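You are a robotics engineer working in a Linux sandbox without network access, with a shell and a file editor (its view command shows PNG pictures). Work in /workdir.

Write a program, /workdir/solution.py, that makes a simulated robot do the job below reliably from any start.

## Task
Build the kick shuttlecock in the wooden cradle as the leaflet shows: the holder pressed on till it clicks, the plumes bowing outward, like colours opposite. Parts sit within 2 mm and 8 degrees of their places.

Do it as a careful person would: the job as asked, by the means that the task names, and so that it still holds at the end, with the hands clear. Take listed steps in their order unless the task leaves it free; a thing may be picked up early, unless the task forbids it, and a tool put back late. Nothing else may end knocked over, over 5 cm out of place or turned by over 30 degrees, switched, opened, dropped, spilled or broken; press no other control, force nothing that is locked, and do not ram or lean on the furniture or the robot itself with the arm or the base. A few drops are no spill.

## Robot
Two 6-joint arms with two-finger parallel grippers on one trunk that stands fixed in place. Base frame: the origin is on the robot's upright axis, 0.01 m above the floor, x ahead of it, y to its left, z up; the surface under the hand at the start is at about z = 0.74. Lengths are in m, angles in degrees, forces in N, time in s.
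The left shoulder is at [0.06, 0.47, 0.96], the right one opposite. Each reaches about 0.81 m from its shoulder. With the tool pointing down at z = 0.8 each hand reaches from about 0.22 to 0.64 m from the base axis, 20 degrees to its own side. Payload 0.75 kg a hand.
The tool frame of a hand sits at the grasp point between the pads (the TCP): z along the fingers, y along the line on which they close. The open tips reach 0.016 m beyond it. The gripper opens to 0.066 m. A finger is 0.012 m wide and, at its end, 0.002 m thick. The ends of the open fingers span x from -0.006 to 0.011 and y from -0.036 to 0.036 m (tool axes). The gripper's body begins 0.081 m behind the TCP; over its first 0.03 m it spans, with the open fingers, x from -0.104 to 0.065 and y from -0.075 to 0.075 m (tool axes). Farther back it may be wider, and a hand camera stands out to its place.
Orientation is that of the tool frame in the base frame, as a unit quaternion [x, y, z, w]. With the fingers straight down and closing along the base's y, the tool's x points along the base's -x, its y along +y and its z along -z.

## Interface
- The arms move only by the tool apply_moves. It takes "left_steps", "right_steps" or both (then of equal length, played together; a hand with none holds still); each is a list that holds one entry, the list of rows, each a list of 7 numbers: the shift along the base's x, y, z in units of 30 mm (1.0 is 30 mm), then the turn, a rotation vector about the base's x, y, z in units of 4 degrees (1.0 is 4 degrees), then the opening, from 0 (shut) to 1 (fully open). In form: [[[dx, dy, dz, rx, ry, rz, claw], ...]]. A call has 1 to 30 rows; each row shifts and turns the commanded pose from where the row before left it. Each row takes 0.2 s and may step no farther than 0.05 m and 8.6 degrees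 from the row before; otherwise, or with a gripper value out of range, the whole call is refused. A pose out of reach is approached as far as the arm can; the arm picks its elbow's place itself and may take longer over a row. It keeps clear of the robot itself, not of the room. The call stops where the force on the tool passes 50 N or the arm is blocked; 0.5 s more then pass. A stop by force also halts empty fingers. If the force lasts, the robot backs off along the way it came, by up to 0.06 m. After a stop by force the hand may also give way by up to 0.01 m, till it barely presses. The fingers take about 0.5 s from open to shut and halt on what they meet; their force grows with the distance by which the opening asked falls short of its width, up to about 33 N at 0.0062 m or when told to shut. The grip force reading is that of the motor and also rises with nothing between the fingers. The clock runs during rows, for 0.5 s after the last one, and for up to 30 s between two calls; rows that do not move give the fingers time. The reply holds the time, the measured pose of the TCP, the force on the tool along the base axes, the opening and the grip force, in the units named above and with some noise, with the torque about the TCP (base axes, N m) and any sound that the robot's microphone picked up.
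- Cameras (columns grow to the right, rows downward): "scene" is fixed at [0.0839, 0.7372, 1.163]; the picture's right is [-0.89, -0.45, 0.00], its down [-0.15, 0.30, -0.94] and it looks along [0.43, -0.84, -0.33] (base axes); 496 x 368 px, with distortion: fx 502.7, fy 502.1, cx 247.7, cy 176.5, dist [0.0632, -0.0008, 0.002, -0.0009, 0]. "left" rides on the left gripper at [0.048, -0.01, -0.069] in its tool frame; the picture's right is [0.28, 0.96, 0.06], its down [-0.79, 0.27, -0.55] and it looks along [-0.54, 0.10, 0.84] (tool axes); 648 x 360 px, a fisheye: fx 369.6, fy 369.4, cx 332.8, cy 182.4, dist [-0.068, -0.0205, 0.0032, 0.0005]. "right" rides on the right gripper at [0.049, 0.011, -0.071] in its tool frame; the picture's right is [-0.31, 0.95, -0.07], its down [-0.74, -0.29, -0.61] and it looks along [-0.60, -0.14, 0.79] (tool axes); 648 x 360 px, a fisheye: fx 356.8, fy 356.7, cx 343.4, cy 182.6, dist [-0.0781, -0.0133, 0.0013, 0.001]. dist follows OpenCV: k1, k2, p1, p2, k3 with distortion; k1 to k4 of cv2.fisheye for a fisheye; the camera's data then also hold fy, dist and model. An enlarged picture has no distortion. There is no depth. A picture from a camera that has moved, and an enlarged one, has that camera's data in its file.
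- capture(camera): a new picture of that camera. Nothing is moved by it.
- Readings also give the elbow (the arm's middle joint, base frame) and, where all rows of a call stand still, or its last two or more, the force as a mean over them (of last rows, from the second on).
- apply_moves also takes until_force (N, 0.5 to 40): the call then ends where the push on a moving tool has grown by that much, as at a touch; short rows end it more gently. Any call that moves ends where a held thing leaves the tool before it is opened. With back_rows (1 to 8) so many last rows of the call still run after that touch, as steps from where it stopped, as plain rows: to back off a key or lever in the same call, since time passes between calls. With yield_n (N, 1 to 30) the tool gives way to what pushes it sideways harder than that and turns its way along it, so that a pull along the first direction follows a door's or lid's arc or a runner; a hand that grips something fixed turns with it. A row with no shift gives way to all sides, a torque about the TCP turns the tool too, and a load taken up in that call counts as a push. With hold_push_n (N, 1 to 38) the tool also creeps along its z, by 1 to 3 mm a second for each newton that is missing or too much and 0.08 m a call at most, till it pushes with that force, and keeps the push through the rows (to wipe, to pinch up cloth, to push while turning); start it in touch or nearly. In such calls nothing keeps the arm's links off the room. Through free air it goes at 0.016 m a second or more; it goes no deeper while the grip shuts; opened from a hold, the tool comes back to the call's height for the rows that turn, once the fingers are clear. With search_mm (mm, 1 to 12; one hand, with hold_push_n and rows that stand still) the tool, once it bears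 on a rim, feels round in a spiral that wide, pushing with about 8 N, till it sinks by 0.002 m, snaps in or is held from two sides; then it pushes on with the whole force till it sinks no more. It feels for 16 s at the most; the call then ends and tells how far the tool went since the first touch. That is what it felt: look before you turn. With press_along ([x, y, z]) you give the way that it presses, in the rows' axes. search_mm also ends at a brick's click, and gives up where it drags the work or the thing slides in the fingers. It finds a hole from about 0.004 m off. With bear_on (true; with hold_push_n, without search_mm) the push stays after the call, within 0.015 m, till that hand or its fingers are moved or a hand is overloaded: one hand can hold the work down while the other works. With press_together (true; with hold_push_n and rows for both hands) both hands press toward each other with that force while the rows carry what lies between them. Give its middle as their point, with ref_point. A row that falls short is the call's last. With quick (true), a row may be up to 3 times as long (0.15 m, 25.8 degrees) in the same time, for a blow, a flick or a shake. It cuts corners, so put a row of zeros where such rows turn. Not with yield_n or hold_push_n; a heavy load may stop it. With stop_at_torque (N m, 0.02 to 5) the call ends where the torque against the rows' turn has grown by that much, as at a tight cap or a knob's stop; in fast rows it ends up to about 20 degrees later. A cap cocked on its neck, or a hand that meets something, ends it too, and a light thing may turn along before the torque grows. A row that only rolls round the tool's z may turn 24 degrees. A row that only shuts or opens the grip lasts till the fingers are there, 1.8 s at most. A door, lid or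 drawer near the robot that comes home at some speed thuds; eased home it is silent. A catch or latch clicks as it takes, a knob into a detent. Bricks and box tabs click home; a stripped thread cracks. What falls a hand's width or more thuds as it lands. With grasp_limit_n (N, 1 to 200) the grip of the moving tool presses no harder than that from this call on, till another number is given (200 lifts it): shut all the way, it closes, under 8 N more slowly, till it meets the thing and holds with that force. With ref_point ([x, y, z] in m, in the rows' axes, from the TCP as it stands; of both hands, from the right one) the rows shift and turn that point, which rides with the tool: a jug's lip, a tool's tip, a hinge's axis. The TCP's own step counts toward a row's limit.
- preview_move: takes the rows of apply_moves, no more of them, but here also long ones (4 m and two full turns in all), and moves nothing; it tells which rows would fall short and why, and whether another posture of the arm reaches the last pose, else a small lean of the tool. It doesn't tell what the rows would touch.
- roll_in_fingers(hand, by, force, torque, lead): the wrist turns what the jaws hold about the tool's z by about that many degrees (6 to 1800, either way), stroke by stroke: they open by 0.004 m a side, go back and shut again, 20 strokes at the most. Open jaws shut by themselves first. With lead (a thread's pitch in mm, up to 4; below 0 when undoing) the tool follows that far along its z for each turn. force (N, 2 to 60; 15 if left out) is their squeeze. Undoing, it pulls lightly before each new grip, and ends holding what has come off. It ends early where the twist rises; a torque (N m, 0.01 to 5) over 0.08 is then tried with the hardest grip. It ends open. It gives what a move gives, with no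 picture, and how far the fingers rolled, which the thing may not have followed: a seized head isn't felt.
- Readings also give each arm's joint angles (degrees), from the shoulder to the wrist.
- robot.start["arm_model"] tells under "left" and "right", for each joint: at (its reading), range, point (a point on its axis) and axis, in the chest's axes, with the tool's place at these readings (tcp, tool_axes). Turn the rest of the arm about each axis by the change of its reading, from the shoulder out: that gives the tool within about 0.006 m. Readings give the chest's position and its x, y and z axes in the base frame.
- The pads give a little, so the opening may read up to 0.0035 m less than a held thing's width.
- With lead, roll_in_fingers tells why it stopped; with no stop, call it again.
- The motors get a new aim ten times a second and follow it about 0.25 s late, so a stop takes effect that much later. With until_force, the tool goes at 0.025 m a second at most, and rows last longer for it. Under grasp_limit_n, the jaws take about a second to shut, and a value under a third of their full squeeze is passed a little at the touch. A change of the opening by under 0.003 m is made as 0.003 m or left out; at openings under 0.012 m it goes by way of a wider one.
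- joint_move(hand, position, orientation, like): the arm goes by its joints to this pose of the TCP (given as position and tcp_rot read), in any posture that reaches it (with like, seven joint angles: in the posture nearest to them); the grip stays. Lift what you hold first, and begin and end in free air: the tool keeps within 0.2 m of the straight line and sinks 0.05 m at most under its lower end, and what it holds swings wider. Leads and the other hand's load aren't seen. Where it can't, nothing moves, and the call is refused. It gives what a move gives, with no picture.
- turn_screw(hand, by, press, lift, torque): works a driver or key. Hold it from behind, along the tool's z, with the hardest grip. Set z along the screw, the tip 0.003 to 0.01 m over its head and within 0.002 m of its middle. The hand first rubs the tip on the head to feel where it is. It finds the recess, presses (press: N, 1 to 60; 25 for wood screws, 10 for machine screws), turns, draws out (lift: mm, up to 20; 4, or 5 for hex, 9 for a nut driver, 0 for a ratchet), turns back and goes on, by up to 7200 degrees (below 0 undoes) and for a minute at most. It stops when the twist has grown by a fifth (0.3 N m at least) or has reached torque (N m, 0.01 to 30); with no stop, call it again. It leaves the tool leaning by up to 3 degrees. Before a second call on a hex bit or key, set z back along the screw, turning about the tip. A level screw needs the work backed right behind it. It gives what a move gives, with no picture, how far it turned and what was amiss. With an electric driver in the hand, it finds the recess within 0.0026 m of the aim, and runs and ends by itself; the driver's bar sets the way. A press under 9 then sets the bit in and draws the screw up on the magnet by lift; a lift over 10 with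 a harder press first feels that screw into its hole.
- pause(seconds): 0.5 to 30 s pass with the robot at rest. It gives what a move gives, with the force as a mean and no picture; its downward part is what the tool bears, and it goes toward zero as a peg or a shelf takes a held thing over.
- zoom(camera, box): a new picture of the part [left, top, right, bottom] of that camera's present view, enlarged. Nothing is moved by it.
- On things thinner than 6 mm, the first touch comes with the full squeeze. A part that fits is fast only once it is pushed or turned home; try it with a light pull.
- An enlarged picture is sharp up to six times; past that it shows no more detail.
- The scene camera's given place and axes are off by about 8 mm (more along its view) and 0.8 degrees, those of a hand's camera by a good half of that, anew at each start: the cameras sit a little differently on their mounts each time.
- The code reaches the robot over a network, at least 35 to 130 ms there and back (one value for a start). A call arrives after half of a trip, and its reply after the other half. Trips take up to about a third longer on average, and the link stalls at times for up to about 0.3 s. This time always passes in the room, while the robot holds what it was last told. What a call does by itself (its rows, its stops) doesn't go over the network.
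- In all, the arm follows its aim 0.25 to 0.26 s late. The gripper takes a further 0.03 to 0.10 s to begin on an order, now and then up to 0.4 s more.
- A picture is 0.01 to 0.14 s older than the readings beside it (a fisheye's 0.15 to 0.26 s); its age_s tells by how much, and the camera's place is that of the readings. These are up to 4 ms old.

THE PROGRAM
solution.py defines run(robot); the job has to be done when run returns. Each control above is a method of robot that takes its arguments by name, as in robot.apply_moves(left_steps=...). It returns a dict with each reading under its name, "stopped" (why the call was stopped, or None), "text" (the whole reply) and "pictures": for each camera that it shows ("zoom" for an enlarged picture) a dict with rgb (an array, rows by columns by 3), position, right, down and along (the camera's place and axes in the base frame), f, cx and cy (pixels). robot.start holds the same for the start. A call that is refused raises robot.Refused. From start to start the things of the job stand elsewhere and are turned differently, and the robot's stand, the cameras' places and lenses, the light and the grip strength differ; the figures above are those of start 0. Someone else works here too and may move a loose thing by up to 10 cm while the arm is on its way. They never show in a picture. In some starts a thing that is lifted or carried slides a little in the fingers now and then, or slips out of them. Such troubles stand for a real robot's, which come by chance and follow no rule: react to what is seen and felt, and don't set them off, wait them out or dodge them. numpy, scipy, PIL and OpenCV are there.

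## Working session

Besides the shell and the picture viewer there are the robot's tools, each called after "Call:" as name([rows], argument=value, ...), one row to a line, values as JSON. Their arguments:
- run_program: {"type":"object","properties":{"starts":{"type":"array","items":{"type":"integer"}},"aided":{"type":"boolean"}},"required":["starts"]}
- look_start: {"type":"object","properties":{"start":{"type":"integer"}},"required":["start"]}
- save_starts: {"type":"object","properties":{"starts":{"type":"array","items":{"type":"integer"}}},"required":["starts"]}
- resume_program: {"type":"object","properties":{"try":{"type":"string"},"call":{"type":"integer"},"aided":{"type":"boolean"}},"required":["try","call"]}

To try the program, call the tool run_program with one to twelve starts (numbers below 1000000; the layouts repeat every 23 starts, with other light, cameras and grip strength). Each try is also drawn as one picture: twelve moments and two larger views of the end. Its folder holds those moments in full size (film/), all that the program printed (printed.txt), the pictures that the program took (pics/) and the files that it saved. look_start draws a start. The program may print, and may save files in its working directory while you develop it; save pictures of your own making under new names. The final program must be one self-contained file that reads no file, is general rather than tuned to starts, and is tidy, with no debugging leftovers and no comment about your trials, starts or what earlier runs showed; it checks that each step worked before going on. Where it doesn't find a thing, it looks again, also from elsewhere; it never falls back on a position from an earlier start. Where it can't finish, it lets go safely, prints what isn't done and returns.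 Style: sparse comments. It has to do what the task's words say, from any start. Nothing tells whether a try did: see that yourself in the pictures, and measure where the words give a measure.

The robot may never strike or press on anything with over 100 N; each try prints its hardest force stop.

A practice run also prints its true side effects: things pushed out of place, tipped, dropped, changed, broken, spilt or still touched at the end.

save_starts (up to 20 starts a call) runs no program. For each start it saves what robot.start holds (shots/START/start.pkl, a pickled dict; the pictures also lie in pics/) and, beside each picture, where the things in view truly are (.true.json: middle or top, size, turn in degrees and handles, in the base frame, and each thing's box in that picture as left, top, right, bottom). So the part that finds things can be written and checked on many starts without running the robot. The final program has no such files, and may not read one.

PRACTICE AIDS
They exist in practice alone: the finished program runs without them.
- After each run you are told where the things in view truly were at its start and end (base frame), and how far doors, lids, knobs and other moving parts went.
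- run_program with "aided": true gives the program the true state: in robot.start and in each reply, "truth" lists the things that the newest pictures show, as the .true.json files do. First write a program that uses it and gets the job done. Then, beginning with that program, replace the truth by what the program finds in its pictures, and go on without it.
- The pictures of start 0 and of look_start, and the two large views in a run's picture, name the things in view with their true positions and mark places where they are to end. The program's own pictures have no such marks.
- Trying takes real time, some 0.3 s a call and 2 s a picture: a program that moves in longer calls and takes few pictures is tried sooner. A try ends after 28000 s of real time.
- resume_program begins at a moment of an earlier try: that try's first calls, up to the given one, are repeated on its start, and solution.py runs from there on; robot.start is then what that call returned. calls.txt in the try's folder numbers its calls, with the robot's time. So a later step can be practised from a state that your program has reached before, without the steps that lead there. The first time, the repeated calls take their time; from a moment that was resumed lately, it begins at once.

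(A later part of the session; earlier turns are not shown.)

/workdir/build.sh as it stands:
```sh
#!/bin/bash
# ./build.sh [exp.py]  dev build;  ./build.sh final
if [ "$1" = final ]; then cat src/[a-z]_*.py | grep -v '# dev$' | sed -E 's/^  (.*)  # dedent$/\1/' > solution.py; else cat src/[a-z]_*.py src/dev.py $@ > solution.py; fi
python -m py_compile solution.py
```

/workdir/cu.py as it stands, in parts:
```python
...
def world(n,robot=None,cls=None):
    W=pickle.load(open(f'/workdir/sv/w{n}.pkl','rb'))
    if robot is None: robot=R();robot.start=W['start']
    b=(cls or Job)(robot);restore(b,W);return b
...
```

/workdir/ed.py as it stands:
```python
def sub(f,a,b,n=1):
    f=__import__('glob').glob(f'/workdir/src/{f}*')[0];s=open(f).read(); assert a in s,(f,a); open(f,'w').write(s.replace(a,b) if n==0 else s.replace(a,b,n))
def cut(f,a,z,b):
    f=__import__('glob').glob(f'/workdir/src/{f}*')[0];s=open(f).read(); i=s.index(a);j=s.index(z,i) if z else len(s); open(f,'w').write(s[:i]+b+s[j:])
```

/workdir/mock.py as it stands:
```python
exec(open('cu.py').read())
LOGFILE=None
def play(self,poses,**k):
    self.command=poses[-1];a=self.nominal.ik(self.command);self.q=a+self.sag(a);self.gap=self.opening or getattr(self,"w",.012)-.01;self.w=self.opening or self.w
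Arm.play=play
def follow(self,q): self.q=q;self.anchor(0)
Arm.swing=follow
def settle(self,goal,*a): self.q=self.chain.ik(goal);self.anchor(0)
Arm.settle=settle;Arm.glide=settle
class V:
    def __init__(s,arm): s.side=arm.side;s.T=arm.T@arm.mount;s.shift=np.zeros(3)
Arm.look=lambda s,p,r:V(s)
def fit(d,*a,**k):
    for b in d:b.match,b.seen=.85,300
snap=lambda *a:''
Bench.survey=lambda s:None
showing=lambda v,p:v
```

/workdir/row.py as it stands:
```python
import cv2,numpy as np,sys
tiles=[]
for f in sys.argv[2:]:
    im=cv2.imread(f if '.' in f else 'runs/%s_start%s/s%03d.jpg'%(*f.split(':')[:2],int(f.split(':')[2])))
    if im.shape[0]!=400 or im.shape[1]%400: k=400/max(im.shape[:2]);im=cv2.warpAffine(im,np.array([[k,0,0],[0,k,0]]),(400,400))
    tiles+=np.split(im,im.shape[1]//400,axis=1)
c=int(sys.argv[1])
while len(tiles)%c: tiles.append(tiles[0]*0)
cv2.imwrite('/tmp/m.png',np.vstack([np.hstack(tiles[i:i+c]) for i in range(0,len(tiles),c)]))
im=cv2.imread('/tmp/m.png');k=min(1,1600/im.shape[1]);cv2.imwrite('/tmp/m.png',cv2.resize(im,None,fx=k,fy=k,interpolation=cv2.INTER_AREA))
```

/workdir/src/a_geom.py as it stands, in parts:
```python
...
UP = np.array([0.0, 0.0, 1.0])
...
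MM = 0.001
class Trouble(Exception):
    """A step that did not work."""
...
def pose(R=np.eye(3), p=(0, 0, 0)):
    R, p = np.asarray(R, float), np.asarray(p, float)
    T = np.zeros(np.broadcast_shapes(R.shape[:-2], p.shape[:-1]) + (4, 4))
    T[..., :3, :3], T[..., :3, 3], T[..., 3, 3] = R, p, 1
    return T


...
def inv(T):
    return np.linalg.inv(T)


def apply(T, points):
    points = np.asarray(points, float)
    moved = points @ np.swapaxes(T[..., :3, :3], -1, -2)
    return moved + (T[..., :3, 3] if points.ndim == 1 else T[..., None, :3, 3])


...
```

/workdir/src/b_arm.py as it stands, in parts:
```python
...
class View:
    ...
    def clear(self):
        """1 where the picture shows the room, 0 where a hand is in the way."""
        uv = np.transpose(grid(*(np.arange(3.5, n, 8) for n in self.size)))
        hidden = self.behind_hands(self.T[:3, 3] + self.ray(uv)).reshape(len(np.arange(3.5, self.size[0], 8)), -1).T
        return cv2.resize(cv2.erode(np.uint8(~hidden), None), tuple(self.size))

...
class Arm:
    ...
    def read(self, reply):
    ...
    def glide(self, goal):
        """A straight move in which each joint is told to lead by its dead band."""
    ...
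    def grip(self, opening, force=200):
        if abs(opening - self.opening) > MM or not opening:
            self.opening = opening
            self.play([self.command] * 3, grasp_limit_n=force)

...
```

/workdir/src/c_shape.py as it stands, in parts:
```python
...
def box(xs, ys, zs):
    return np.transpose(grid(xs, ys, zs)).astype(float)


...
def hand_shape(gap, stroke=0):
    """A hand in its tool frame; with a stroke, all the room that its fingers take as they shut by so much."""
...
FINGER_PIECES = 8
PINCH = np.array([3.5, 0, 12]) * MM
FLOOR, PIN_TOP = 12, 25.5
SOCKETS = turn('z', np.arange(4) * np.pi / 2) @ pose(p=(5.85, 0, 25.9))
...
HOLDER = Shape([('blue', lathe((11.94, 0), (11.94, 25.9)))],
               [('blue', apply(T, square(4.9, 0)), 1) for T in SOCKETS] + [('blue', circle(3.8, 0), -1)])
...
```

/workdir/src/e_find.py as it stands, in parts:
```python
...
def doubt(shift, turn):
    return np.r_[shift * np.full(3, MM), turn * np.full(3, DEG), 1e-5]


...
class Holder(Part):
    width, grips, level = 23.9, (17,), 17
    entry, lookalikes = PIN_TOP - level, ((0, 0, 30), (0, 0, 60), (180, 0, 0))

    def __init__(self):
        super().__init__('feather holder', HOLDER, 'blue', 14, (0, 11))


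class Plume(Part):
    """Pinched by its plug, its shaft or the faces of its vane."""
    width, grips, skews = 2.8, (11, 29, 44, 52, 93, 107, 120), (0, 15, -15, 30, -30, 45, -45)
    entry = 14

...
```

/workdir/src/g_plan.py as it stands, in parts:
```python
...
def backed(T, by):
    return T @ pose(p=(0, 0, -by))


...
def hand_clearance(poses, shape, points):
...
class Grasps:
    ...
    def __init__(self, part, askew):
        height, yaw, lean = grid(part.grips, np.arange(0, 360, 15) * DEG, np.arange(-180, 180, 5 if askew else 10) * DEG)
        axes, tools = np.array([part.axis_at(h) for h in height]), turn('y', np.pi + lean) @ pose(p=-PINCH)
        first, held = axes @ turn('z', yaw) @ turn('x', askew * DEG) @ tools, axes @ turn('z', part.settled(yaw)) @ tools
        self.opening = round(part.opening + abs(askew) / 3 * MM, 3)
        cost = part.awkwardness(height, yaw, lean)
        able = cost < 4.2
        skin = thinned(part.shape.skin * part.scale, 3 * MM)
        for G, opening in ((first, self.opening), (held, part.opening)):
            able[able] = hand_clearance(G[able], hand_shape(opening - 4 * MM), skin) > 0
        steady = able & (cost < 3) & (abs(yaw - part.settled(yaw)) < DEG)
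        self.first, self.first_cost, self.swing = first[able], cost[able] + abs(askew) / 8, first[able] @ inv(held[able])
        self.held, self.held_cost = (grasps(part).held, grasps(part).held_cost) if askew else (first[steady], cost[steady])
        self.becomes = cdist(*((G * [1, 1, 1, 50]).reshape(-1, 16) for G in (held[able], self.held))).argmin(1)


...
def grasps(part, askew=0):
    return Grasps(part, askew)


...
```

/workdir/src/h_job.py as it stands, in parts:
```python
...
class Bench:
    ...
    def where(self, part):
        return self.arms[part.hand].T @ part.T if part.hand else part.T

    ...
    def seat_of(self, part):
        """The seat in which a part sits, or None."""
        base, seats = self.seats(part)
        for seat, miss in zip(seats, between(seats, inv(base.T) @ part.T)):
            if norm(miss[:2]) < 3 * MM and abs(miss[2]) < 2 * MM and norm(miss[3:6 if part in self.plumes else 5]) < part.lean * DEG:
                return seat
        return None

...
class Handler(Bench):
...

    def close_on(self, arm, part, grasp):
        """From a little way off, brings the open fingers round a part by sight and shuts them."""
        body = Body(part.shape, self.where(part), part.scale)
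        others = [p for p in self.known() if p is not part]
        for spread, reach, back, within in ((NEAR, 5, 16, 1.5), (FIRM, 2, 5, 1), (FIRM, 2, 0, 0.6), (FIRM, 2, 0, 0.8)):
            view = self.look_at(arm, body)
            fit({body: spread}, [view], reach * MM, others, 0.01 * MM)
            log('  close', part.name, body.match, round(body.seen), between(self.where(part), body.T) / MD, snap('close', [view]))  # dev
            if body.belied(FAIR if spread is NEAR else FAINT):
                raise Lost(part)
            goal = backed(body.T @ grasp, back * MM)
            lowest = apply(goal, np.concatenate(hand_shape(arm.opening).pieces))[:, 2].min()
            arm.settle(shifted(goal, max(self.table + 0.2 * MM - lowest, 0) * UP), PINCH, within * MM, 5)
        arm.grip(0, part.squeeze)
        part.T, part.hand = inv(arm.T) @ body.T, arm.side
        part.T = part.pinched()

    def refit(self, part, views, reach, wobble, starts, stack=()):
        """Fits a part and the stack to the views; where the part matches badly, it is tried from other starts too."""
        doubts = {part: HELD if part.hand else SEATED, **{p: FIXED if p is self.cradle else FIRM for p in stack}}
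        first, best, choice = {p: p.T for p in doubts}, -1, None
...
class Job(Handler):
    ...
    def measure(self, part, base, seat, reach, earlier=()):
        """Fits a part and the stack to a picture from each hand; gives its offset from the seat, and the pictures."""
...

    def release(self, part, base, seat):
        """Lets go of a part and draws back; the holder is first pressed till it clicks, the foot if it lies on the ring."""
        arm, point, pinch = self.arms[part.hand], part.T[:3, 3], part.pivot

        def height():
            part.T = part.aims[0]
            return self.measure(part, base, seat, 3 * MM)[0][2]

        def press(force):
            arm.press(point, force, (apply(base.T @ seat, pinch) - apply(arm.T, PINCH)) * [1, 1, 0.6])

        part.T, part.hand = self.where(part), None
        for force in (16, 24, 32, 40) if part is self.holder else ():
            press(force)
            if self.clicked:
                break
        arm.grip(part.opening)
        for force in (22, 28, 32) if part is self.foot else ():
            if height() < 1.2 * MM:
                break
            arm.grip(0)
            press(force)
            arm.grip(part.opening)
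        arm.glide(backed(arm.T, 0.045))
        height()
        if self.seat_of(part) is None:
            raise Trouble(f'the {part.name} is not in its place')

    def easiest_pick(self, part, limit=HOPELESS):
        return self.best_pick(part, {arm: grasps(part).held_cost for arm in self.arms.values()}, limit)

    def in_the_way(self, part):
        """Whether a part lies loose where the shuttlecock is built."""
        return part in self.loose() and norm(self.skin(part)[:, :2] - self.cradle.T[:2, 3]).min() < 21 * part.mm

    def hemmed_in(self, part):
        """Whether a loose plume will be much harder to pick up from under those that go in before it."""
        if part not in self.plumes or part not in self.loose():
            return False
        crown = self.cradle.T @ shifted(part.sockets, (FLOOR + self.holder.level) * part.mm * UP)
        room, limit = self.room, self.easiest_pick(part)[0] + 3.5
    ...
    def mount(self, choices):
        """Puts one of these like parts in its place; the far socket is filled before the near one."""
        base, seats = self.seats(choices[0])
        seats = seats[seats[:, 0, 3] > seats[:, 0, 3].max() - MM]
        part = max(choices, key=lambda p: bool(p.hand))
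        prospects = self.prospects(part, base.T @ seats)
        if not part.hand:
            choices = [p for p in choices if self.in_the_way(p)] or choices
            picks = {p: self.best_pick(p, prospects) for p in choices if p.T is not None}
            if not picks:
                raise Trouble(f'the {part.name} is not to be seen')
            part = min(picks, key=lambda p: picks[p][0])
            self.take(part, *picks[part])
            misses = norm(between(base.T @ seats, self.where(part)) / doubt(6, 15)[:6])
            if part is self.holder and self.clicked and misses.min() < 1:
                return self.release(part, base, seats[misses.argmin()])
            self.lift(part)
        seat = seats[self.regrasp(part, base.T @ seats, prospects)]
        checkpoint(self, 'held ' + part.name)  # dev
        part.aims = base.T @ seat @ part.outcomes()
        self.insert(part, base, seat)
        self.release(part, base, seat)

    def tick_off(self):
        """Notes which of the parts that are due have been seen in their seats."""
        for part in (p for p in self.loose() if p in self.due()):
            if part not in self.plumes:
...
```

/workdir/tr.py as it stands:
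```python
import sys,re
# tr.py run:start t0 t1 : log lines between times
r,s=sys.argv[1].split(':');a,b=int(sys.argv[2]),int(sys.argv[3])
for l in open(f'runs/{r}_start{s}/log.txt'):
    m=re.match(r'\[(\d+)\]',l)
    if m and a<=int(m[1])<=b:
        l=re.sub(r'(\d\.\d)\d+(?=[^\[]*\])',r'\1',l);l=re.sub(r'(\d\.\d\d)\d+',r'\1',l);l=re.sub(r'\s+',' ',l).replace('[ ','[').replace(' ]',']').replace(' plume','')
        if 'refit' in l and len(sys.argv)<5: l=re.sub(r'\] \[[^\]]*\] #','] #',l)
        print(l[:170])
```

```bash
cd /workdir && for s in 23 24 25 29 30 31 32 35 49; do echo == $s; grep -E "pressed|NOTE" runs/045_start$s/log.txt | cut -c1-110; grep -B1 "done feather holder" runs/045_start$s/log.txt | head -1| cut -c1-110; done
```

```text
== 23
[455]   pressed 22 [-5.2 -4.2 24.7] [477.07 -63.21 785.27] [ 0.3  -0.58 -2.57]
[1070]   pressed 16 [-3.6 -4.3 21. ] [467.06 -65.37 798.53] [ 0.66 -0.86 -4.01]
[1093]   NOTE 600.3 None snap
[1093]   pressed 24 [ 2.2  3.5 22.6] [467.12 -65.97 793.68] [ 0.85 -0.6  -2.54]
[1120]     off [-0.68  0.52 -0.32 -0.19 -0.01 -0.36]
== 24
[452]   pressed 22 [-2.5 -3.2 23.8] [445.98 -93.29 792.74] [-0.18  0.11 -2.37]
[869]   pressed 16 [-1.  -1.  22.1] [444.3  -91.83 810.3 ] [ 0.15  0.12 -3.9 ]
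[886]   pressed 24 [-2.8 -1.3 27.7] [444.14 -92.28 809.44] [ 0.12  0.68 -2.3 ]
[910]   NOTE 525.9 None snap
[910]   pressed 32 [ 1.3  1.7 29.4] [443.88 -92.42 803.85] [ 0.25  0.96 -1.82]
[939]     off [-0.08 -0.29 -0.84  0.81 -0.21 -0.49]
== 25
[456]   pressed 22 [ 2.4 -3.2 22.6] [434.35 -11.81 790.53] [-1.28  1.18 -3.09]
[815]   NOTE 481.1 None snap
[815]   pressed 16 [-2.9  4.1 17.6] [436.55 -11.83 800.53] [-0.2   0.07 -3.82]
[834]     off [ 0.13 -0.11 -0.73 -0.41 -0.21  0.3 ]
== 29
[933]   pressed 16 [-4.9  3.  18.8] [500.71  46.36 806.47] [-0.01  0.58 -4.18]
[955]   NOTE 667.2 None snap
[955]   pressed 24 [ 6.3 -6.2 22.6] [501.14  46.53 800.42] [-0.71  1.07 -2.18]
[976]     off [ 0.19 -0.52 -1.08  0.2   0.5  -0.51]
== 30
[488]   pressed 22 [-0.1 -1.5 20. ] [474.96 -82.23 785.25] [-0.42 -0.14 -2.29]
[861]   NOTE 512.7 None snap
[861]   pressed 16 [ 0.1  1.5 18.4] [478.57 -80.99 801.59] [-0.29 -0.03 -3.87]
[884]     off [ 0.08 -0.12 -0.44  0.19 -0.11 -0.07]
== 31
[472]   pressed 22 [ 4.1 -3.  17.1] [502.61 131.53 784.67] [-0.79  1.64 -3.15]
[885]   pressed 16 [-3.1  3.5 20.5] [502.66 125.59 807.71] [-0.12  0.1  -4.01]
[906]   NOTE 534.7 None snap
[906]   pressed 24 [ 2.4 -1.9 22.5] [502.14 125.6  802.48] [-0.28  0.2  -2.27]
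[929]     off [-0.03  0.01 -0.7   0.24 -0.14  0.26]
== 32
[787]   pressed 16 [-2.   3.1 17.7] [483.1   24.66 816.19] [-0.25  0.22 -4.07]
[809]   NOTE 467.9 None snap
[809]   pressed 24 [ 2.4 -2.6 22.1] [482.18  25.3  810.17] [-0.23  0.06 -1.79]
[833]     off [ 0.03  0.07 -0.76  0.    0.45 -0.68]
== 35
[435]   pressed 22 [-5.2 -3.5 22.4] [ 466.77 -119.62  799.51] [-0.65  0.49 -2.85]
[743]   NOTE 457.9 None snap
[743]   pressed 16 [-1.9 -2.7 18. ] [ 467.14 -122.11  814.94] [-0.2   0.12 -4.22]
[764]     off [ 0.18  0.59 -0.31  0.48 -0.19  0.3 ]
== 49
[755]   pressed 22 [-3.3  3.7 25.2] [492.3   93.5  806.97] [ 0.22 -0.25 -2.56]
[1135]   pressed 16 [ 2.2 -2.1 22.4] [499.02  93.4  824.63] [-0.48  0.73 -4.52]
[1158]   pressed 24 [-1.7 -0.6 28.4] [499.61  92.98 823.23] [-0.39  0.77 -2.42]
[1189]   NOTE 957.9 None snap
[1189]   pressed 32 [ 1.4  0.3 32.2] [499.11  94.12 817.24] [-1.16  1.33 -1.64]
[1226]     off [ 0.02 -0.09 -0.7   0.06  0.19 -1.  ]
```

```bash
cd /workdir; awk '/pick feather holder/{f=1} /done feather holder/{f=0} f' runs/045_start28/log.txt | grep -E "pick|TROUBLE|pressed|NOTE|off|    feather|holder \[|    yellow" | cut -c1-150 | tail -n +90; grep -B14 TROUBLE runs/045_start28/log.txt | tail -15 | cut -c1-150
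```

```text
[2898]     off [-0.51 -0.79  8.07 -2.21  1.11  0.53] [-4.2  4.1  5.5] [ 0.18 -0.87 18.52]
[2905]     off [-0.34 -1.02  7.84 -2.22  1.37  0.14] [-8.3  6.1  4.8] [ 0.2  -0.59 18.42]
[2914]     off [ 2.35  1.12 18.1   0.55  1.42  0.09] [-0.8  0.7 -3.3] [-0.02 -0.61 18.49]
[2957]     off [ 2.22  1.88 17.84 -0.32  1.96  0.1 ] [-0.8  0.7 -3.3] [-0.11 -0.56 18.39]
[2967]     off [-0.19  0.08 11.71 -1.02  1.71 -0.17] [ 7.6 -4.  -2.8] [-0.  -0.7 18.5]
[2972]     off [-0.14 -0.33  6.91 -2.05  0.56 -0.28] [ 0.4 -0.3  7. ] [ 0.22 -0.74 18.01]
[2988]   pressed 16 [ 0.4 -2.1 15.8] [470.84  64.99 799.01] [ 0.36 -0.03 -4.15]
[3015]   pressed 24 [ 1.  -4.2 19.9] [472.13  66.15 792.25] [-0.23 -0.79  2.86]
[3054]   pressed 32 [ 2.4 -2.7 30.8] [472.13  65.92 790.26] [-1.58 -2.1   6.96]
[3096]   pressed 40 [ 2.7 -1.5 43.2] [472.5   65.78 790.23] [-1.62 -2.08  7.98]
[3123]     off [-0.21  0.18  5.27 -3.23  1.69 -3.4 ]
[3123] TROUBLE the feather holder is not in its place build>mount>release
[3204]     yellow disc 0.709 82.97 [-0.06 -0.07 -0.18 -2.51  2.26 -0.01]
[3205] feather holder [0.81]
[3217] pick feather holder right 0.947 0.035 [ 0.    0.   17.75] [ 0.42  0.3  -0.86] [ 56.05  55.21  53.81 -17.25  41.27  28.09]
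[3270]     off [-0.15 -0.19 30.96  0.64  0.3   0.2 ] [ 5.5  9.4 -3.3] [-0.13 -0.32 17.62]
[3277]     off [ 0.99 -0.97 16.94  0.16  0.03 -0.41] [-5.4 -8.1  2.3] [-0.2  -0.55 17.47]
[3312]     off [ 0.78 -1.14 16.97  0.41 -0.32 -0.36] [-5.4 -8.1  2.3] [-0.16 -0.5  17.64]
[3331]     off [-0.07 -0.1  10.99 -0.02 -1.48 -0.52] [ 1.4  1.  -1.8] [-0.11 -0.29 17.72]
[3337]     off [ 0.63  2.12  8.31  0.98 -3.18 -0.19] [-1.   1.5  6.5] [-0.07 -0.41 17.77]
[3344]     off [-0.76 -0.75 15.32  0.09  0.05  0.12] [-6.6 -7.9  1. ] [-0.13 -0.46 17.69]
[3377]     off [-0.78 -1.25 15.36  0.9   0.05  0.15] [-6.6 -7.9  1. ] [-0.03 -0.37 17.52]
[3382]     off [ 0.08  0.28 11.5   1.06 -0.05  0.13] [-6.4 -8.4  1. ] [-0.11 -0.53 17.55]
[3388]     off [ 0.15  0.6   8.81  1.35 -0.23  0.13] [-7.  -9.7  3.7] [-0.05 -0.21 17.28]
[3394]     off [ 0.39  0.75  8.66  1.47 -0.32  0.18] [-6.6 -9.4  6.2] [-0.04 -0.22 17.23]
[3401]     off [ 0.07  0.55 15.    0.83  0.59 -0.01] [ 7.6 10.2 -1.9] [-0.08 -0.28 17.5 ]
[3432]     off [-0.12  0.33 14.9   0.98  0.21  0.05] [ 7.6 10.2 -1.9] [-0.17 -0.32 17.71]
[3448]     off [ 0.13 -0.28  9.96  1.49 -0.32  0.24] [-4.  -3.9  0.4] [-0.09 -0.27 17.67]
[3453]     off [ 0.36  0.67  8.16 -0.24  1.65  0.45] [1.8 4.6 7.2] [-0.08 -0.2  17.65]
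[3458]     off [ 0.35  0.73  8.16 -0.28  1.61  0.42] [ -8.6 -11.    5.9] [-0.2  -0.37 17.72]
[3466]     off [-0.57 -0.24 15.57  0.26 -0.    0.26] [ 5.3  5.7 -2.9] [-0.54 -1.33 17.51]
[3495]     off [-0.67 -1.35 15.43  0.53  0.06  0.14] [ 5.3  5.7 -2.9] [-0.31 -0.4  17.65]
[3507]     off [-0.15  0.26 11.07  1.81 -0.76  0.11] [-0.2 -2.3  0.4] [-0.14 -0.26 17.76]
[3512]     off [ 0.2   0.47  7.1   1.43 -0.07  0.18] [0.2 1.3 8.6] [ 0.06 -0.06 17.25]
[3522]   pressed 16 [-0.6 -1.1 21.3] [464.42  53.92 812.11] [-0.21 -0.14 -4.25]
[3541]   NOTE 2065.2 None snap
[3541]   pressed 24 [ 1.5  1.7 19. ] [460.16  50.48 794.36] [ 0.03 -0.18 -2.58]
[3570]     off [-0.15 -0.17 -0.32  0.71 -0.29  1.97]
[3964]   refit green plume 0.817 232 0 [0.69 0.7  0.78] [ 0.   0.   0.  -0.1 -0.6  0.6] #215
[3964]     off [-10.06   5.27  28.16   2.61  -0.12   1.82] [ 3.6 -3.5 -2.5] [ 45.18  -1.18 133.9 ]
[3964] insert green plume left 0.22715173852719006 [ 33.03  21.71 114.71 119.59  49.39  -7.12] [ 67.39  39.4   89.94 -88.02  33.19  68.61]
[3967]   refit green plume 0.761 227 0 [0.68 0.71 0.77] [ 0.   0.   0.   0.2 -0.5  0.3] #216
[3967]     off [ 1.46  1.   23.76 -0.07 -0.11 -0.2 ] [-4.4  2.9  2.1] [ 46.09  -0.89 134.67]
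[3968]   path right 22 -0.0 [20. 20.]
[3978]   refit green plume 0.749 288 0 [0.65 0.79 0.54] [ 0.2 -0.3  0.3  0.   0.   0.  -0.3  0.2  1.1] #217
[3978]     off [ 1.69  1.09 23.88 -0.19  0.07 -0.16] [-4.4  2.9  2.1] [ 47.14  -0.03 134.42]
[3981]   refit green plume 0.742 300 0 [0.64 0.78 0.6 ] [ 0.2 -0.4  0.3  0.   0.   0.  -0.2  0.2  0.5] #218
[3981]     off [-0.03  0.28 17.3  -0.52 -0.61  0.16] [-1.9  1.2  1.1] [ 47.42   0.14 134.34]
[3987]   refit green plume 0.746 71 0 [0.6  0.78 0.34] [ 0.   0.   0.  -0.4  0.2  1.1] #219
[3987]     off [-0.24  1.43 12.01  0.21 -0.51  0.75] [-4.2  2.9  2.3] [ 46.82  -0.09 133.21]
[4014]   refit green plume 0.7 228 0 [0.61 0.71 0.6 ] [-0.  -0.9 -0.1 -0.4  0.2  0.9] #220
[4014]     off [ 0.15  0.02  2.12 -3.6  -4.3   0.37]
[4014] TROUBLE the green plume is not in its place build>mount>release
```

```bash
cd /workdir && for s in 29 30 35 49; do echo == $s; grep -B7 -A9 TROUBLE runs/045_start$s/log.txt | cut -c1-140; done
```

```text
== 29
[718]     off [-0.1   0.06 13.32  0.1  -0.23  0.15] [-1.6  2.5  1.5] [1.34 1.09 2.43]
[723]   refit yellow disc 0.784 266 0 [0.62 0.73] [ 0.8 -0.5 -0.6 -0.4 -1.7  0. ] #42
[723]     off [-0.34 -0.27 -0.06 -0.15 -0.19 -0.  ]
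[723] CHECKPOINT 227 done yellow disc
[724]   direct [0.3  0.71]
[724] pick feather holder left 0.393 0.035 [ 0.    0.   17.95] [ 0.28 -0.2  -0.94] [ 65.96  45.41  78.43 -12.31  38.21  46.82]
[730]   close feather holder 0.005 212 [0. 0. 0. 0. 0. 0.] #43
[730] TROUBLE the feather holder is not where it was expected build>mount>take>close_on
[799]   stack #44
[799]     yellow disc 0.81 275.278 [-0.38 -0.2   0.04 -0.14 -0.2  -0.  ]
[807] feather holder [0.73 0.  ]
[817] pink plume [0.86 0.61 0.17 0.13 0.12 0.1  0.1  0.05]
[818] green plume [0.73 0.72]
[826] CHECKPOINT 284 survey 2 of 25 views
[831]   direct [0.3  0.71]
[831] pick feather holder left 0.674 0.035 [ 0.    0.   17.95] [ 0.08 -0.49 -0.87] [ 58.86  55.15  61.9   21.97  34.32 -28.93]
[847]   close feather holder 0.674 212 [-0.35  1.08  0.64 -0.1   0.03  0.37] #45
== 30
[1064]   glide off right [-9.8   8.31 -0.75] [ 9.   -7.53 -0.08]
[1066]   glide off right [-9.    7.53  0.08] [ 7.4  -7.31 -2.09]
[1067]   glide off right [-7.4   7.31  2.09] [ 7.19 -6.88 -0.86]
[1068]   glide off right [-7.19  6.88  0.86] [ 7.3  -6.01  0.32]
[1069]   close pink plume 0.163 40 [-0.53 -0.12 -0.42 -0.2  -0.02 -0.1 ] #82
[1071]   glide off right [-8.86 16.62 -2.83] [ 7.   -5.09 -1.36]
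[1074]   close pink plume 0.038 69 [-0.61 -0.13 -0.33 -0.14  0.03 -0.03] #83
[1074] TROUBLE the pink plume is not where it was expected build>mount>regrasp>hand_over>close_on
[1077]   glide off right [  2.8  -21.17  35.31] [-4.8   3.92 -6.87]
[1078]   glide off left [ 0.  0. 30.] [-8.69 -7.17 -3.33]
[1079]   refit pink plume 0.709 27 0 [] [ 0. -0.  0.] #84
[1079]   hold 2.9 [ 1.58  0.52  1.22 -0.31 -3.06  0.02] pinch [ 0.89 -0.87 12.45]
[1091]   refit pink plume 0.742 266 1 [] [ 0.   0.  -0.  -1.4 -2.1 -1.4] #85
[1091]   hold 2.9 [ 1.7  -0.45 -3.17  1.34 -5.51  0.44] pinch [-0.33  3.9  13.66]
[1091]   direct [7.83 0.51]
[1091]   direct or taken inf 3.031
[1091] handover 0.847 [  21.36   39.42   73.3    41.49   70.99 -117.92] [  67.68   52.44   74.17 -123.43   46.6   -61.49] [0.5  0.17 0.88] [
== 35
[1363]   refit green plume 0.628 386 16 [0.67 0.66 0.71] [ 0.2 -0.9  0.2 -0.6 -1.1 -0.2 -0.  -0.  -0. ] #120
[1363]     off [ 0.32  0.98 22.04 -0.04 -1.37  0.96] [ 1.8  0.8 -2.5] [ 41.09   1.87 127.42]
[1381]   refit green plume 0.647 385 10 [0.67 0.64 0.72] [ 0.2 -0.9  0.1 -0.5 -1.2 -0.2 -0.2 -0.  -0.1] #121
[1381]     off [ 0.12 -0.11 17.49 -0.31 -1.09  0.68] [ 2.5  0.9 -2.3] [ 41.1    1.9  127.58]
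[1394]   refit green plume 0.552 137 20 [0.65 0.52 0.68] [-0.5 -1.2 -0.3 -0.2 -0.2 -0.3] #122
[1394]     off [ 0.93  3.39 13.27  0.99 -2.53  3.32] [-0.1  1.1  2.5] [ 40.32   2.08 127.45]
[1410]   refit green plume 0.351 165 20 [0.62 0.6  0.67] [-0.6 -1.2 -0.3 -0.2 -0.3 -0.4] #123
[1410] TROUBLE the green plume is not where it was expected build>mount>insert>step>measure
[1417]   refit green plume 0.583 15 1 [] [ 0. -0. -0.] #124
[1417]   hold 0.3 [ 1.85  1.97  3.52 -3.81 -0.38  0.76] pinch [ 40.09   3.12 126.54]
[1430]   refit green plume 0.77 230 0 [] [ 0.   0.   0.  -0.8 -0.1 -0.5] #125
[1430]   hold 0.3 [ 0.18 -0.49  0.08 -0.05 -0.12  0.26] pinch [ 40.7    2.27 127.62]
[1431]   direct [1.63 0.86]
[1431]   direct or taken 1.948 4.338
[1431] CHECKPOINT 583 held green plume
[1438]   path left 16 -0.0 [20. 20.]
[1448]   refit green plume 0.789 212 0 [0.67 0.74 0.75] [-0.1 -0.8 -0.   0.   0.   0. ] #126
--
[1451]     off [ 0.6  -1.44 22.42 -0.43 -0.22  0.29] [-4.1 -0.8  2.4] [ 42.37   1.49 126.87]
[1452]   path left 21 -0.0 [20. 20.]
[1469]   refit green plume 0.66 367 7 [0.69 0.72 0.7 ] [-0.5 -1.   0.4 -0.8 -1.  -0.1  1.4 -0.5  0.5] #128
[1469]     off [ 1.27 -1.61 22.36 -0.46 -0.24  0.42] [-4.1 -0.8  2.4] [ 42.54   1.39 126.88]
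[1489]   refit green plume 0.596 437 20 [0.69 0.7  0.71] [-0.4 -1.   0.4 -0.9 -1.1 -0.2  0.   0.   0. ] #129
[1489]     off [-0.22  0.2  18.05 -0.79 -1.56  1.06] [-1.8  0.7  2.1] [ 40.98   1.64 127.35]
[1505]   refit green plume 0.389 211 20 [0.69 0.56 0.69] [-0.7 -0.9 -0.   0.  -0.1 -0. ] #130
[1505] TROUBLE the green plume is not where it was expected build>mount>insert>enters>step>measure
[1515]   refit green plume 0.568 14 1 [] [ 0. -0. -0.] #131
[1515]   hold 0.3 [ 1.54  1.6   2.65 -3.3  -0.52  0.69] pinch [ 40.     2.7  126.22]
[1523]   refit green plume 0.717 195 0 [] [ 0.  -0.   0.  -0.9 -0.1  0.2] #132
[1523]   hold 0.3 [-1.66 -1.44 -2.87 -0.01 -1.81  0.52] pinch [ 40.91   2.07 128.01]
[1524]   direct [1.65 0.86]
[1524]   direct or taken 3.891 4.188
[1524] CHECKPOINT 611 held green plume
[1530]   path left 15 -0.0 [20. 20.]
[1541]   refit green plume 0.786 212 0 [0.68 0.68 0.74] [ 0.  -1.1  0.5  0.   0.   0. ] #133
== 49
[1424]     off [ 0.66  0.67 20.63 -0.29  0.28  0.23] [ 4.6 -7.1 -1.7] [19.24  0.68 94.57]
[1432]   refit pink plume 0.735 609 0 [0.72 0.47 0.79] [-0.3 -0.4  0.6  0.2 -0.7  0.1 -0.7 -1.   0.2] #98
[1432]     off [ 0.51 -0.13 16.44 -1.07 -0.43  0.59] [-1.   2.4 -0.8] [18.8   0.45 94.44]
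[1437]   refit pink plume 0.7 375 0 [0.68 0.56 0.79] [ 0.9 -0.2 -0.3 -0.8 -1.2  0.2] #99
[1437]     off [ 0.34  0.89 11.39 -0.78 -0.68 -0.88] [ 0.7 -2.   1.1] [19.02  0.66 94.56]
[1475]   refit pink plume 0.775 332 1 [0.68 0.6  0.8 ] [ 0.3 -0.5 -0.8 -0.6 -0.9  0.1] #100
[1475]     off [ 0.48  0.18  0.09  1.19 -1.29 -7.85]
[1475] TROUBLE the pink plume is not in its place build>mount>release
[1561]   stack #101
[1561]     pink plume 0.758 312.433 [ 0.1  -0.52  0.17 -4.08 -2.89  0.04]
[1561]     feather holder 0.776 392.189 [ 0.57 -0.27  0.1  -0.03 -0.25 -1.08]
[1562] pink plume [0.8]
[1563] green plume [0.85 0.7 ]
[1571] CHECKPOINT 660 survey 4 of 26 views
[1571] CHECKPOINT 660 done pink plume
[1571]   direct [3.56 2.5 ]
[1572] pick green plume left 4.442 0.013 [ 0.23  0.   29.53] [ 0.03 -0.12 -0.99] [42.33 34.03 98.12  6.61 41.7  71.41]
```

```bash
cd /workdir && python tr.py 045:30 1005 1076 | cut -c1-200; OMP_NUM_THREADS=1 python row.py 4 045:30:79 045:30:80 045:30:81 045:30:82 045:30:83 045:30:85
```

```text
[1006] path right 45 -2.26 [13. 20.] 
[1021] refit pink 0.71 152 0 [] #74 
[1021] hold 1.7 [0.2 0.0 0.8 -0.9 -0.8 0.3] pinch [1.6 0.9 43.6] 
[1022] close pink 0.67 68 [0.2 0.2 -0.0 -0.1 -0.1 -0.0] #75 
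[1025] close pink 0.69 72 [0.6 0.5 -0.2 -0.2 0.0 -0.2] #76 
[1028] close pink 0.69 70 [0.6 0.6 -0.2 -0.1 0.1 -0.1] #77 
[1033] close pink 0.71 72 [0.5 0.4 -0.0 0.0 0.2 0.1] #78 
[1040] refit pink 0.67 152 1 [] #79 
[1040] hold 2.9 [0.0 0.4 0.2 0.3 0.2 0.4] pinch [0.3 -0.2 10.8] 
[1040] direct or taken inf 2.9 
[1040] handover 1.03 [26.3 35.9 69.6 51.9 77.0 -35.8] [32.3 47.5 64.0 84.4 64.4 106.9] [0.4 0.1 0.9] [18.3 0. 91.1] 
[1060] refit pink 0.67 78 1 [] #80 
[1060] hold 2.9 [0.3 0.0 -0.5 -0.7 -0.1 0.2] pinch [0.3 0.1 11.3] 
[1061] close pink 0.63 52 [-0.4 -0.1 -0.4 -0.1 -0.0 -0.1] #81 
[1063] glide off right [-5.1 32.6 -8.2] [9.8 -8.3 0.7] 
[1064] glide off right [-9.8 8.3 -0.7] [9. -7.5 -0.0] 
[1066] glide off right [-9. 7.5 0.0] [7.4 -7.3 -2.0] 
[1067] glide off right [-7.4 7.3 2.0] [7.1 -6.8 -0.8] 
[1068] glide off right [-7.1 6.8 0.8] [7.3 -6.0 0.3] 
[1069] close pink 0.16 40 [-0.5 -0.1 -0.4 -0.2 -0.0 -0.1] #82 
[1071] glide off right [-8.8 16.6 -2.8] [7. -5.0 -1.3] 
[1074] close pink 0.03 69 [-0.6 -0.1 -0.3 -0.1 0.0 -0.0] #83 
[1074] TROUBLE the pink is not where it was expected build>mount>regrasp>hand_over>close_on 
```

View /tmp/m.png

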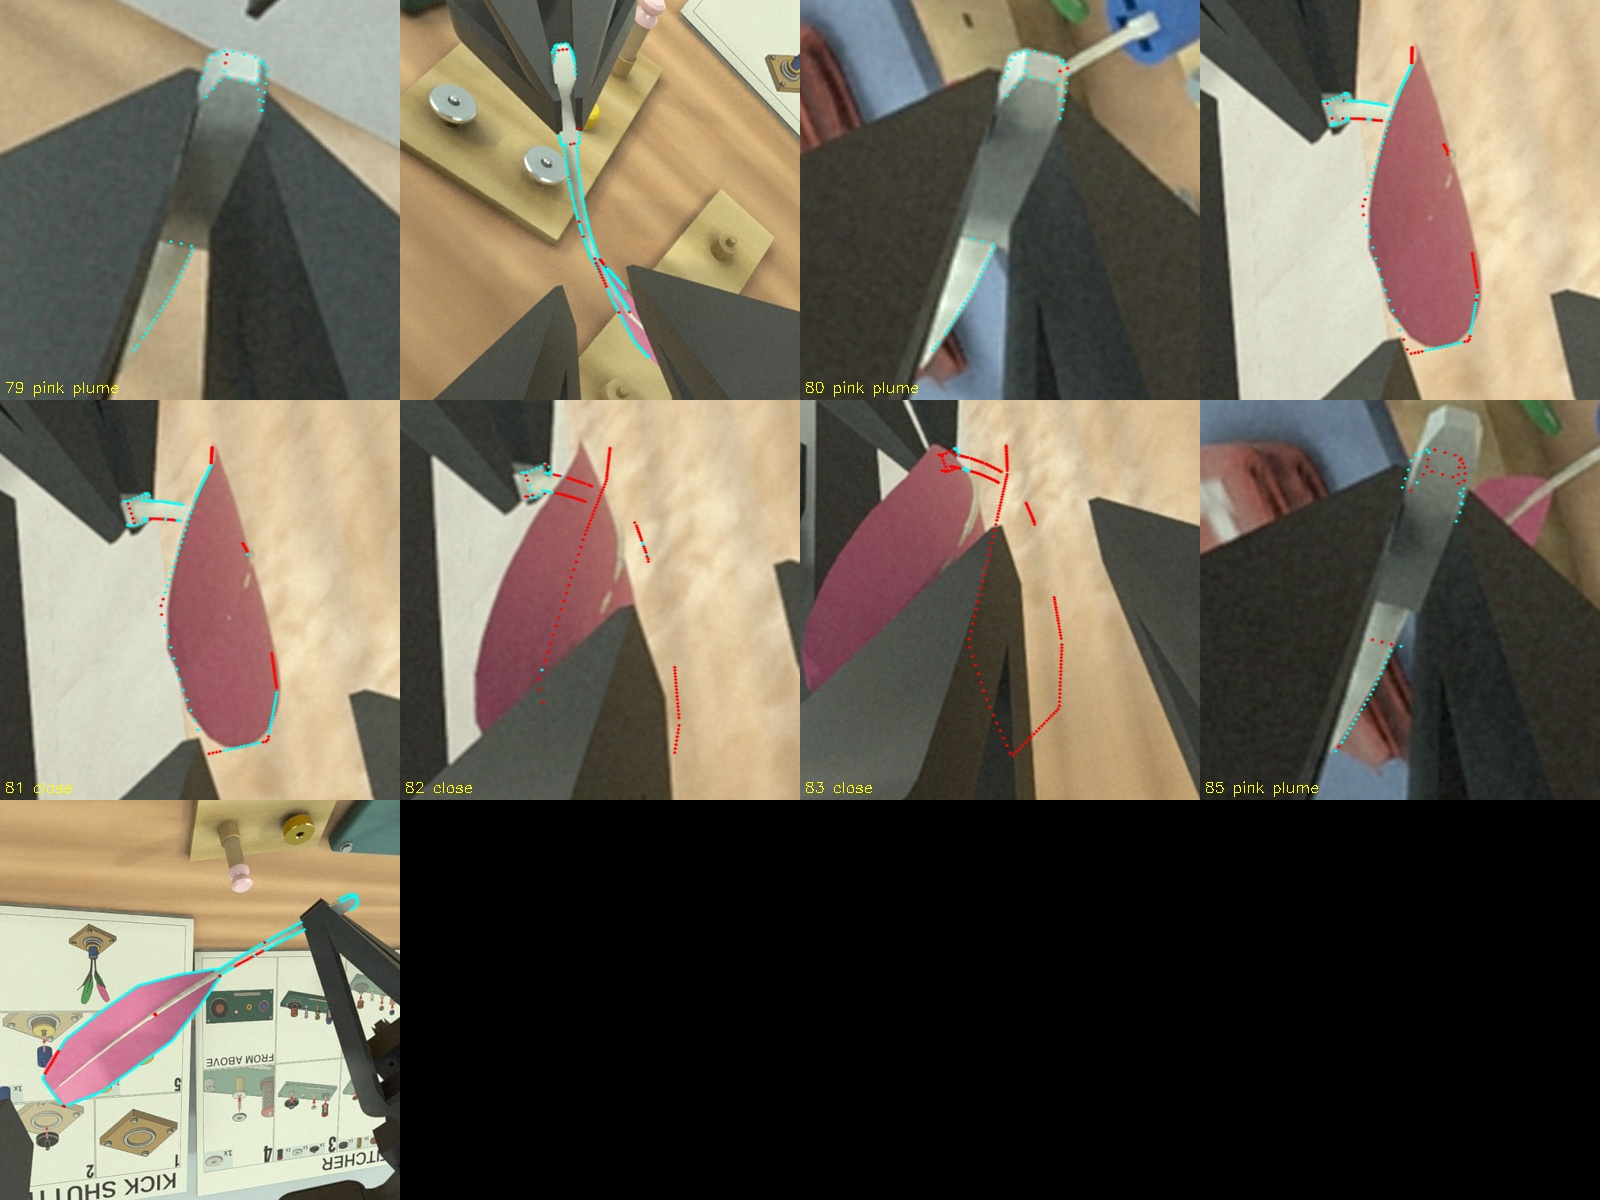

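```bash
cd /workdir && OMP_NUM_THREADS=1 python row.py 4 045:35:122 045:35:123 045:35:130 045:28:219
```

```text
(no output)
```

View /tmp/m.png

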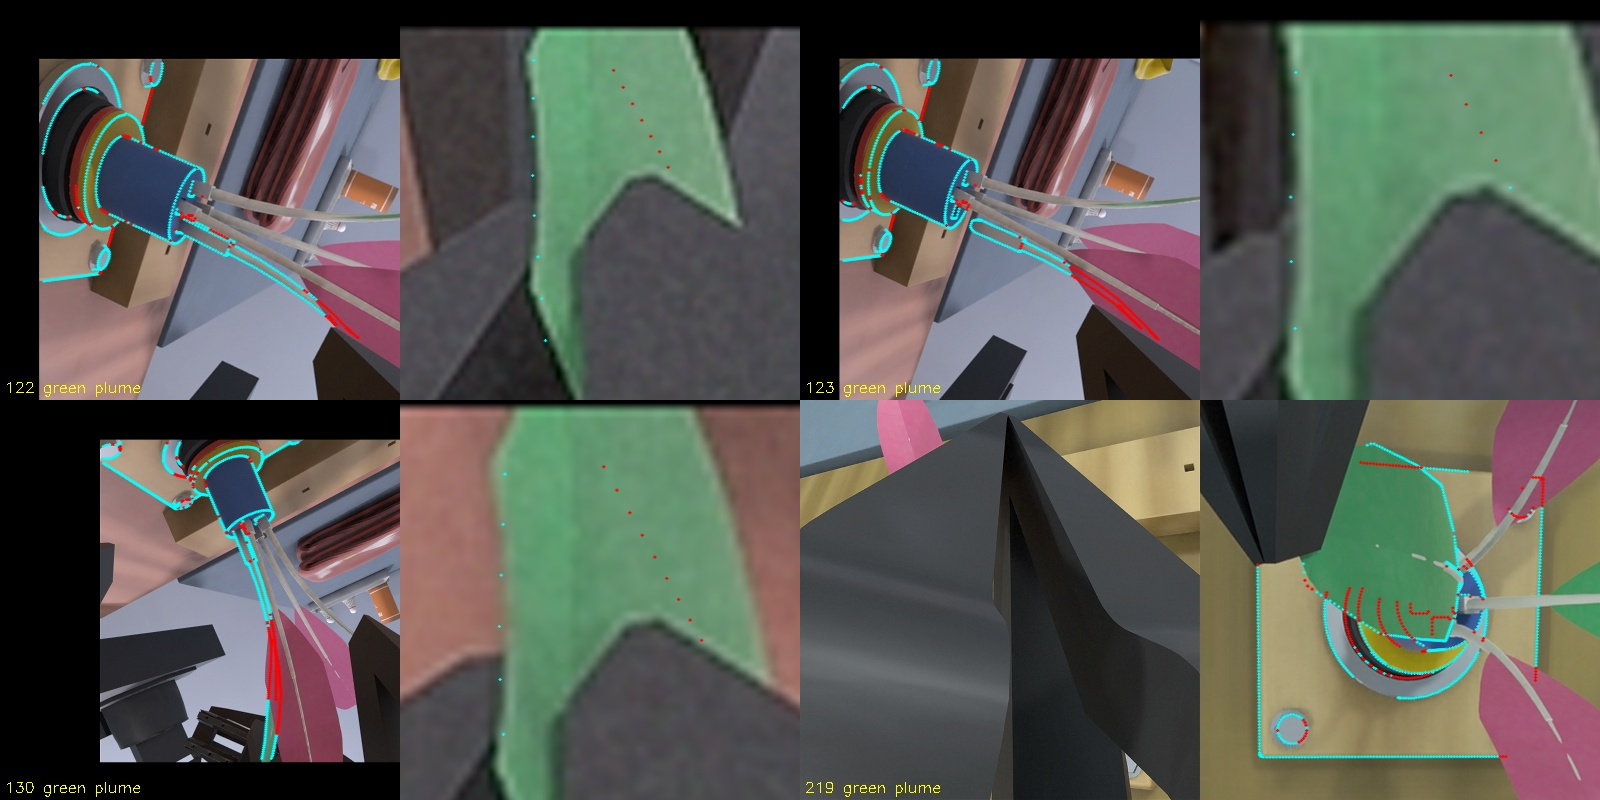

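```bash
cd /workdir && cat > /tmp/e.py <<'EOF'
from ed import *
sub('g_','''        for G, opening in ((first, self.opening), (held, part.opening)):
            able[able] = hand_clearance(G[able], hand_shape(opening - 4 * MM), skin) > 0
''','''        for G in (held, *(backed(first, back * MM) for back in (0, 12, 24, 32))):
            able[able] = hand_clearance(G[able], hand_shape((part if G is held else self).opening - 4 * MM), skin) > 0
''')
sub('h_','''    def close_on(self, arm, part, grasp):
        """From a little way off, brings the open fingers round a part by sight and shuts them."""
''','''    def approach(self, arm, part, grasp):
        """From a little way off, brings the tool by sight to this pose in a part's frame; gives the part's pose."""
''')
sub('h_','''PINCH, within * MM, 5)
        arm.grip(0, part.squeeze)
        part.T, part.hand = inv(arm.T) @ body.T, arm.side
''','''PINCH, within * MM, 5)
        return body.T

    def close_on(self, arm, part, grasp):
        T = self.approach(arm, part, grasp)
        arm.grip(0, part.squeeze)
        part.T, part.hand = inv(arm.T) @ T, arm.side
''')
cut('h_','    def release(self','    def easiest_pick','''    def release(self, part, base, seat):
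        """Lets go of a part and draws back; the holder is pressed till it clicks, the foot if it lies on the ring."""
        arm, pinch = self.arms[part.hand], part.pivot

        def offset():
            part.T = part.aims[0]
            return self.measure(part, base, seat, 3 * MM)[0]

        def press(force, point, spot):
            """Presses with a point of the tool on a spot of the part; tells whether the tool has slid off that."""
            goal = apply(base.T @ seat, spot)
            arm.press(point, force, (goal - apply(arm.T, point)) * [1, 1, 0.6])
            return apply(arm.T, point)[2] < goal[2] - 3 * MM

        part.T, part.hand = self.where(part), None
        for force in (16, 24, 32, 40) if part is self.holder else ():
            part.slippery |= press(force, PINCH, pinch)
            if self.clicked or part.slippery:
                break
        arm.grip(part.opening)
        for force in (22, 28, 32) if part is self.foot else ():
            if offset()[2] < 1.2 * MM:
                break
            arm.grip(0)
            press(force, PINCH, pinch)
            arm.grip(part.opening)
        arm.glide(backed(arm.T, 0.045))
        on_pin = np.all(abs(offset()) < doubt((2, 2, 7), 5)[:6])
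        if part is self.holder and on_pin and not self.clicked:
            tip = min(TIPS, key=lambda point: arm.T[2, :3] @ point)
            above = pose(arm.T[:3, :3], apply(part.T, part.top) + 1.5 * MM * UP) @ pose(p=-tip)
            arm.grip(0)
            self.approach(arm, part, inv(part.T) @ above)
            any(press(force, tip, part.top) or self.clicked for force in (12, 22, 30, 38))
            arm.glide(backed(arm.T, 0.03))
            offset()
        if self.seat_of(part) is None:
            raise Trouble(f'the {part.name} is not in its place')

''')
sub('e_','''    entry, lookalikes = PIN_TOP - level, ((0, 0, 30), (0, 0, 60), (180, 0, 0))

    def __init__(self):
        super().__init__('feather holder', HOLDER, 'blue', 14, (0, 11))
''','''    entry, lookalikes = PIN_TOP - level, ((0, 0, 30), (0, 0, 60), (180, 0, 0))
    slippery = False

    def __init__(self):
        super().__init__('feather holder', HOLDER, 'blue', 14, (0, 11))

    @property
    def top(self):
        return 2 * self.shape.middle * self.scale
''')
sub('c_','''PINCH = np.array([3.5, 0, 12]) * MM
''','''PINCH, TIPS = np.array([3.5, 0, 12]) * MM, box((-1.5, 8.6), [0], [15.2]) * MM
''')
sub('h_','''        self.release(part, base, seat)

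    def tick_off''','''        self.release(part, base, seat)
        for arm in self.arms.values():
            arm.failures.clear()

    def tick_off''')
EOF
PYTHONPATH=. python /tmp/e.py; ./build.sh; grep -n "CHECKPOINT.*holder" runs/045_start28/log.txt; cat t36.py; cat > /tmp/t.py <<'EOF'
exec(open('mock.py').read())
b=world(7);p=b.plumes[0]
t=time.time();g=grasps(p);print(time.time()-t,len(g.first),len(g.held),np.unique((apply(g.held,PINCH)[:,2]/p.mm).round(),return_counts=True))
for p in b.order[:5]: print(p.name,len(grasps(p).held))
EOF
OMP_NUM_THREADS=1 python /tmp/t.py; cat lib.py
```

```text
119:[700] CHECKPOINT 237 held feather holder
155:[1084] CHECKPOINT 349 held feather holder
191:[1493] CHECKPOINT 458 held feather holder
229:[1965] CHECKPOINT 577 held feather holder
283:[2501] CHECKPOINT 741 held feather holder
318:[2808] CHECKPOINT 842 held feather holder
364:[3245] CHECKPOINT 970 held feather holder
409:[3570] CHECKPOINT 1057 done feather holder
exec(open('mock.py').read())
import re
for n in sys.argv[1:]:
    b=world(n);DEV['known']=True;t=time.time();LOGFILE=f'/tmp/t36_{n}.log';open(LOGFILE,'w');msg=''
    try: b.build(0);b.withdraw()
    except Trouble as e: msg=f'{e} {where_raised()}'
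    L=open(LOGFILE).read()
    print(n,len(b.seated()),f'{time.time()-t:.0f}s',[round(float(x),1) for x in re.findall(r'pick \w+ \w+ \w+ ([\d.]+)',L)],'ho',L.count("handover"),"aside",L.count("put down"),'paths',[round(float(x)) for x in re.findall(r'path \w+ \d+ (-[1-9][\d.]+)',L)],msg,flush=True)
import resource;print(resource.getrusage(0).ru_maxrss//1024,'MB')
1.200868844985962 2473 478 (array([ 11.,  29.,  44.,  52.,  93., 107., 120.]), array([82, 80, 82, 80, 44, 58, 52]))
rubber foot 384
steel washer 864
red disc 864
yellow disc 864
feather holder 864
import glob as _g
for _f in sorted(_g.glob('/workdir/src/[a-z]_*.py'))+['/workdir/src/dev.py']:
    exec(compile(open(_f).read(),_f,'exec'))
LOGFILE=None
from mont import mont
import glob,sys,json
```

```bash
cd /workdir && echo /workdir/runs/045_start28/ck237.pkl > resume.txt && cat > exp/upto_holder.py <<'EOF'

_ck = checkpoint
def checkpoint(job, label):
    _ck(job, label)
    if label == 'done feather holder': raise KeyError('enough')
EOF
./build.sh exp/upto_holder.py
```

```text
(no output)
```

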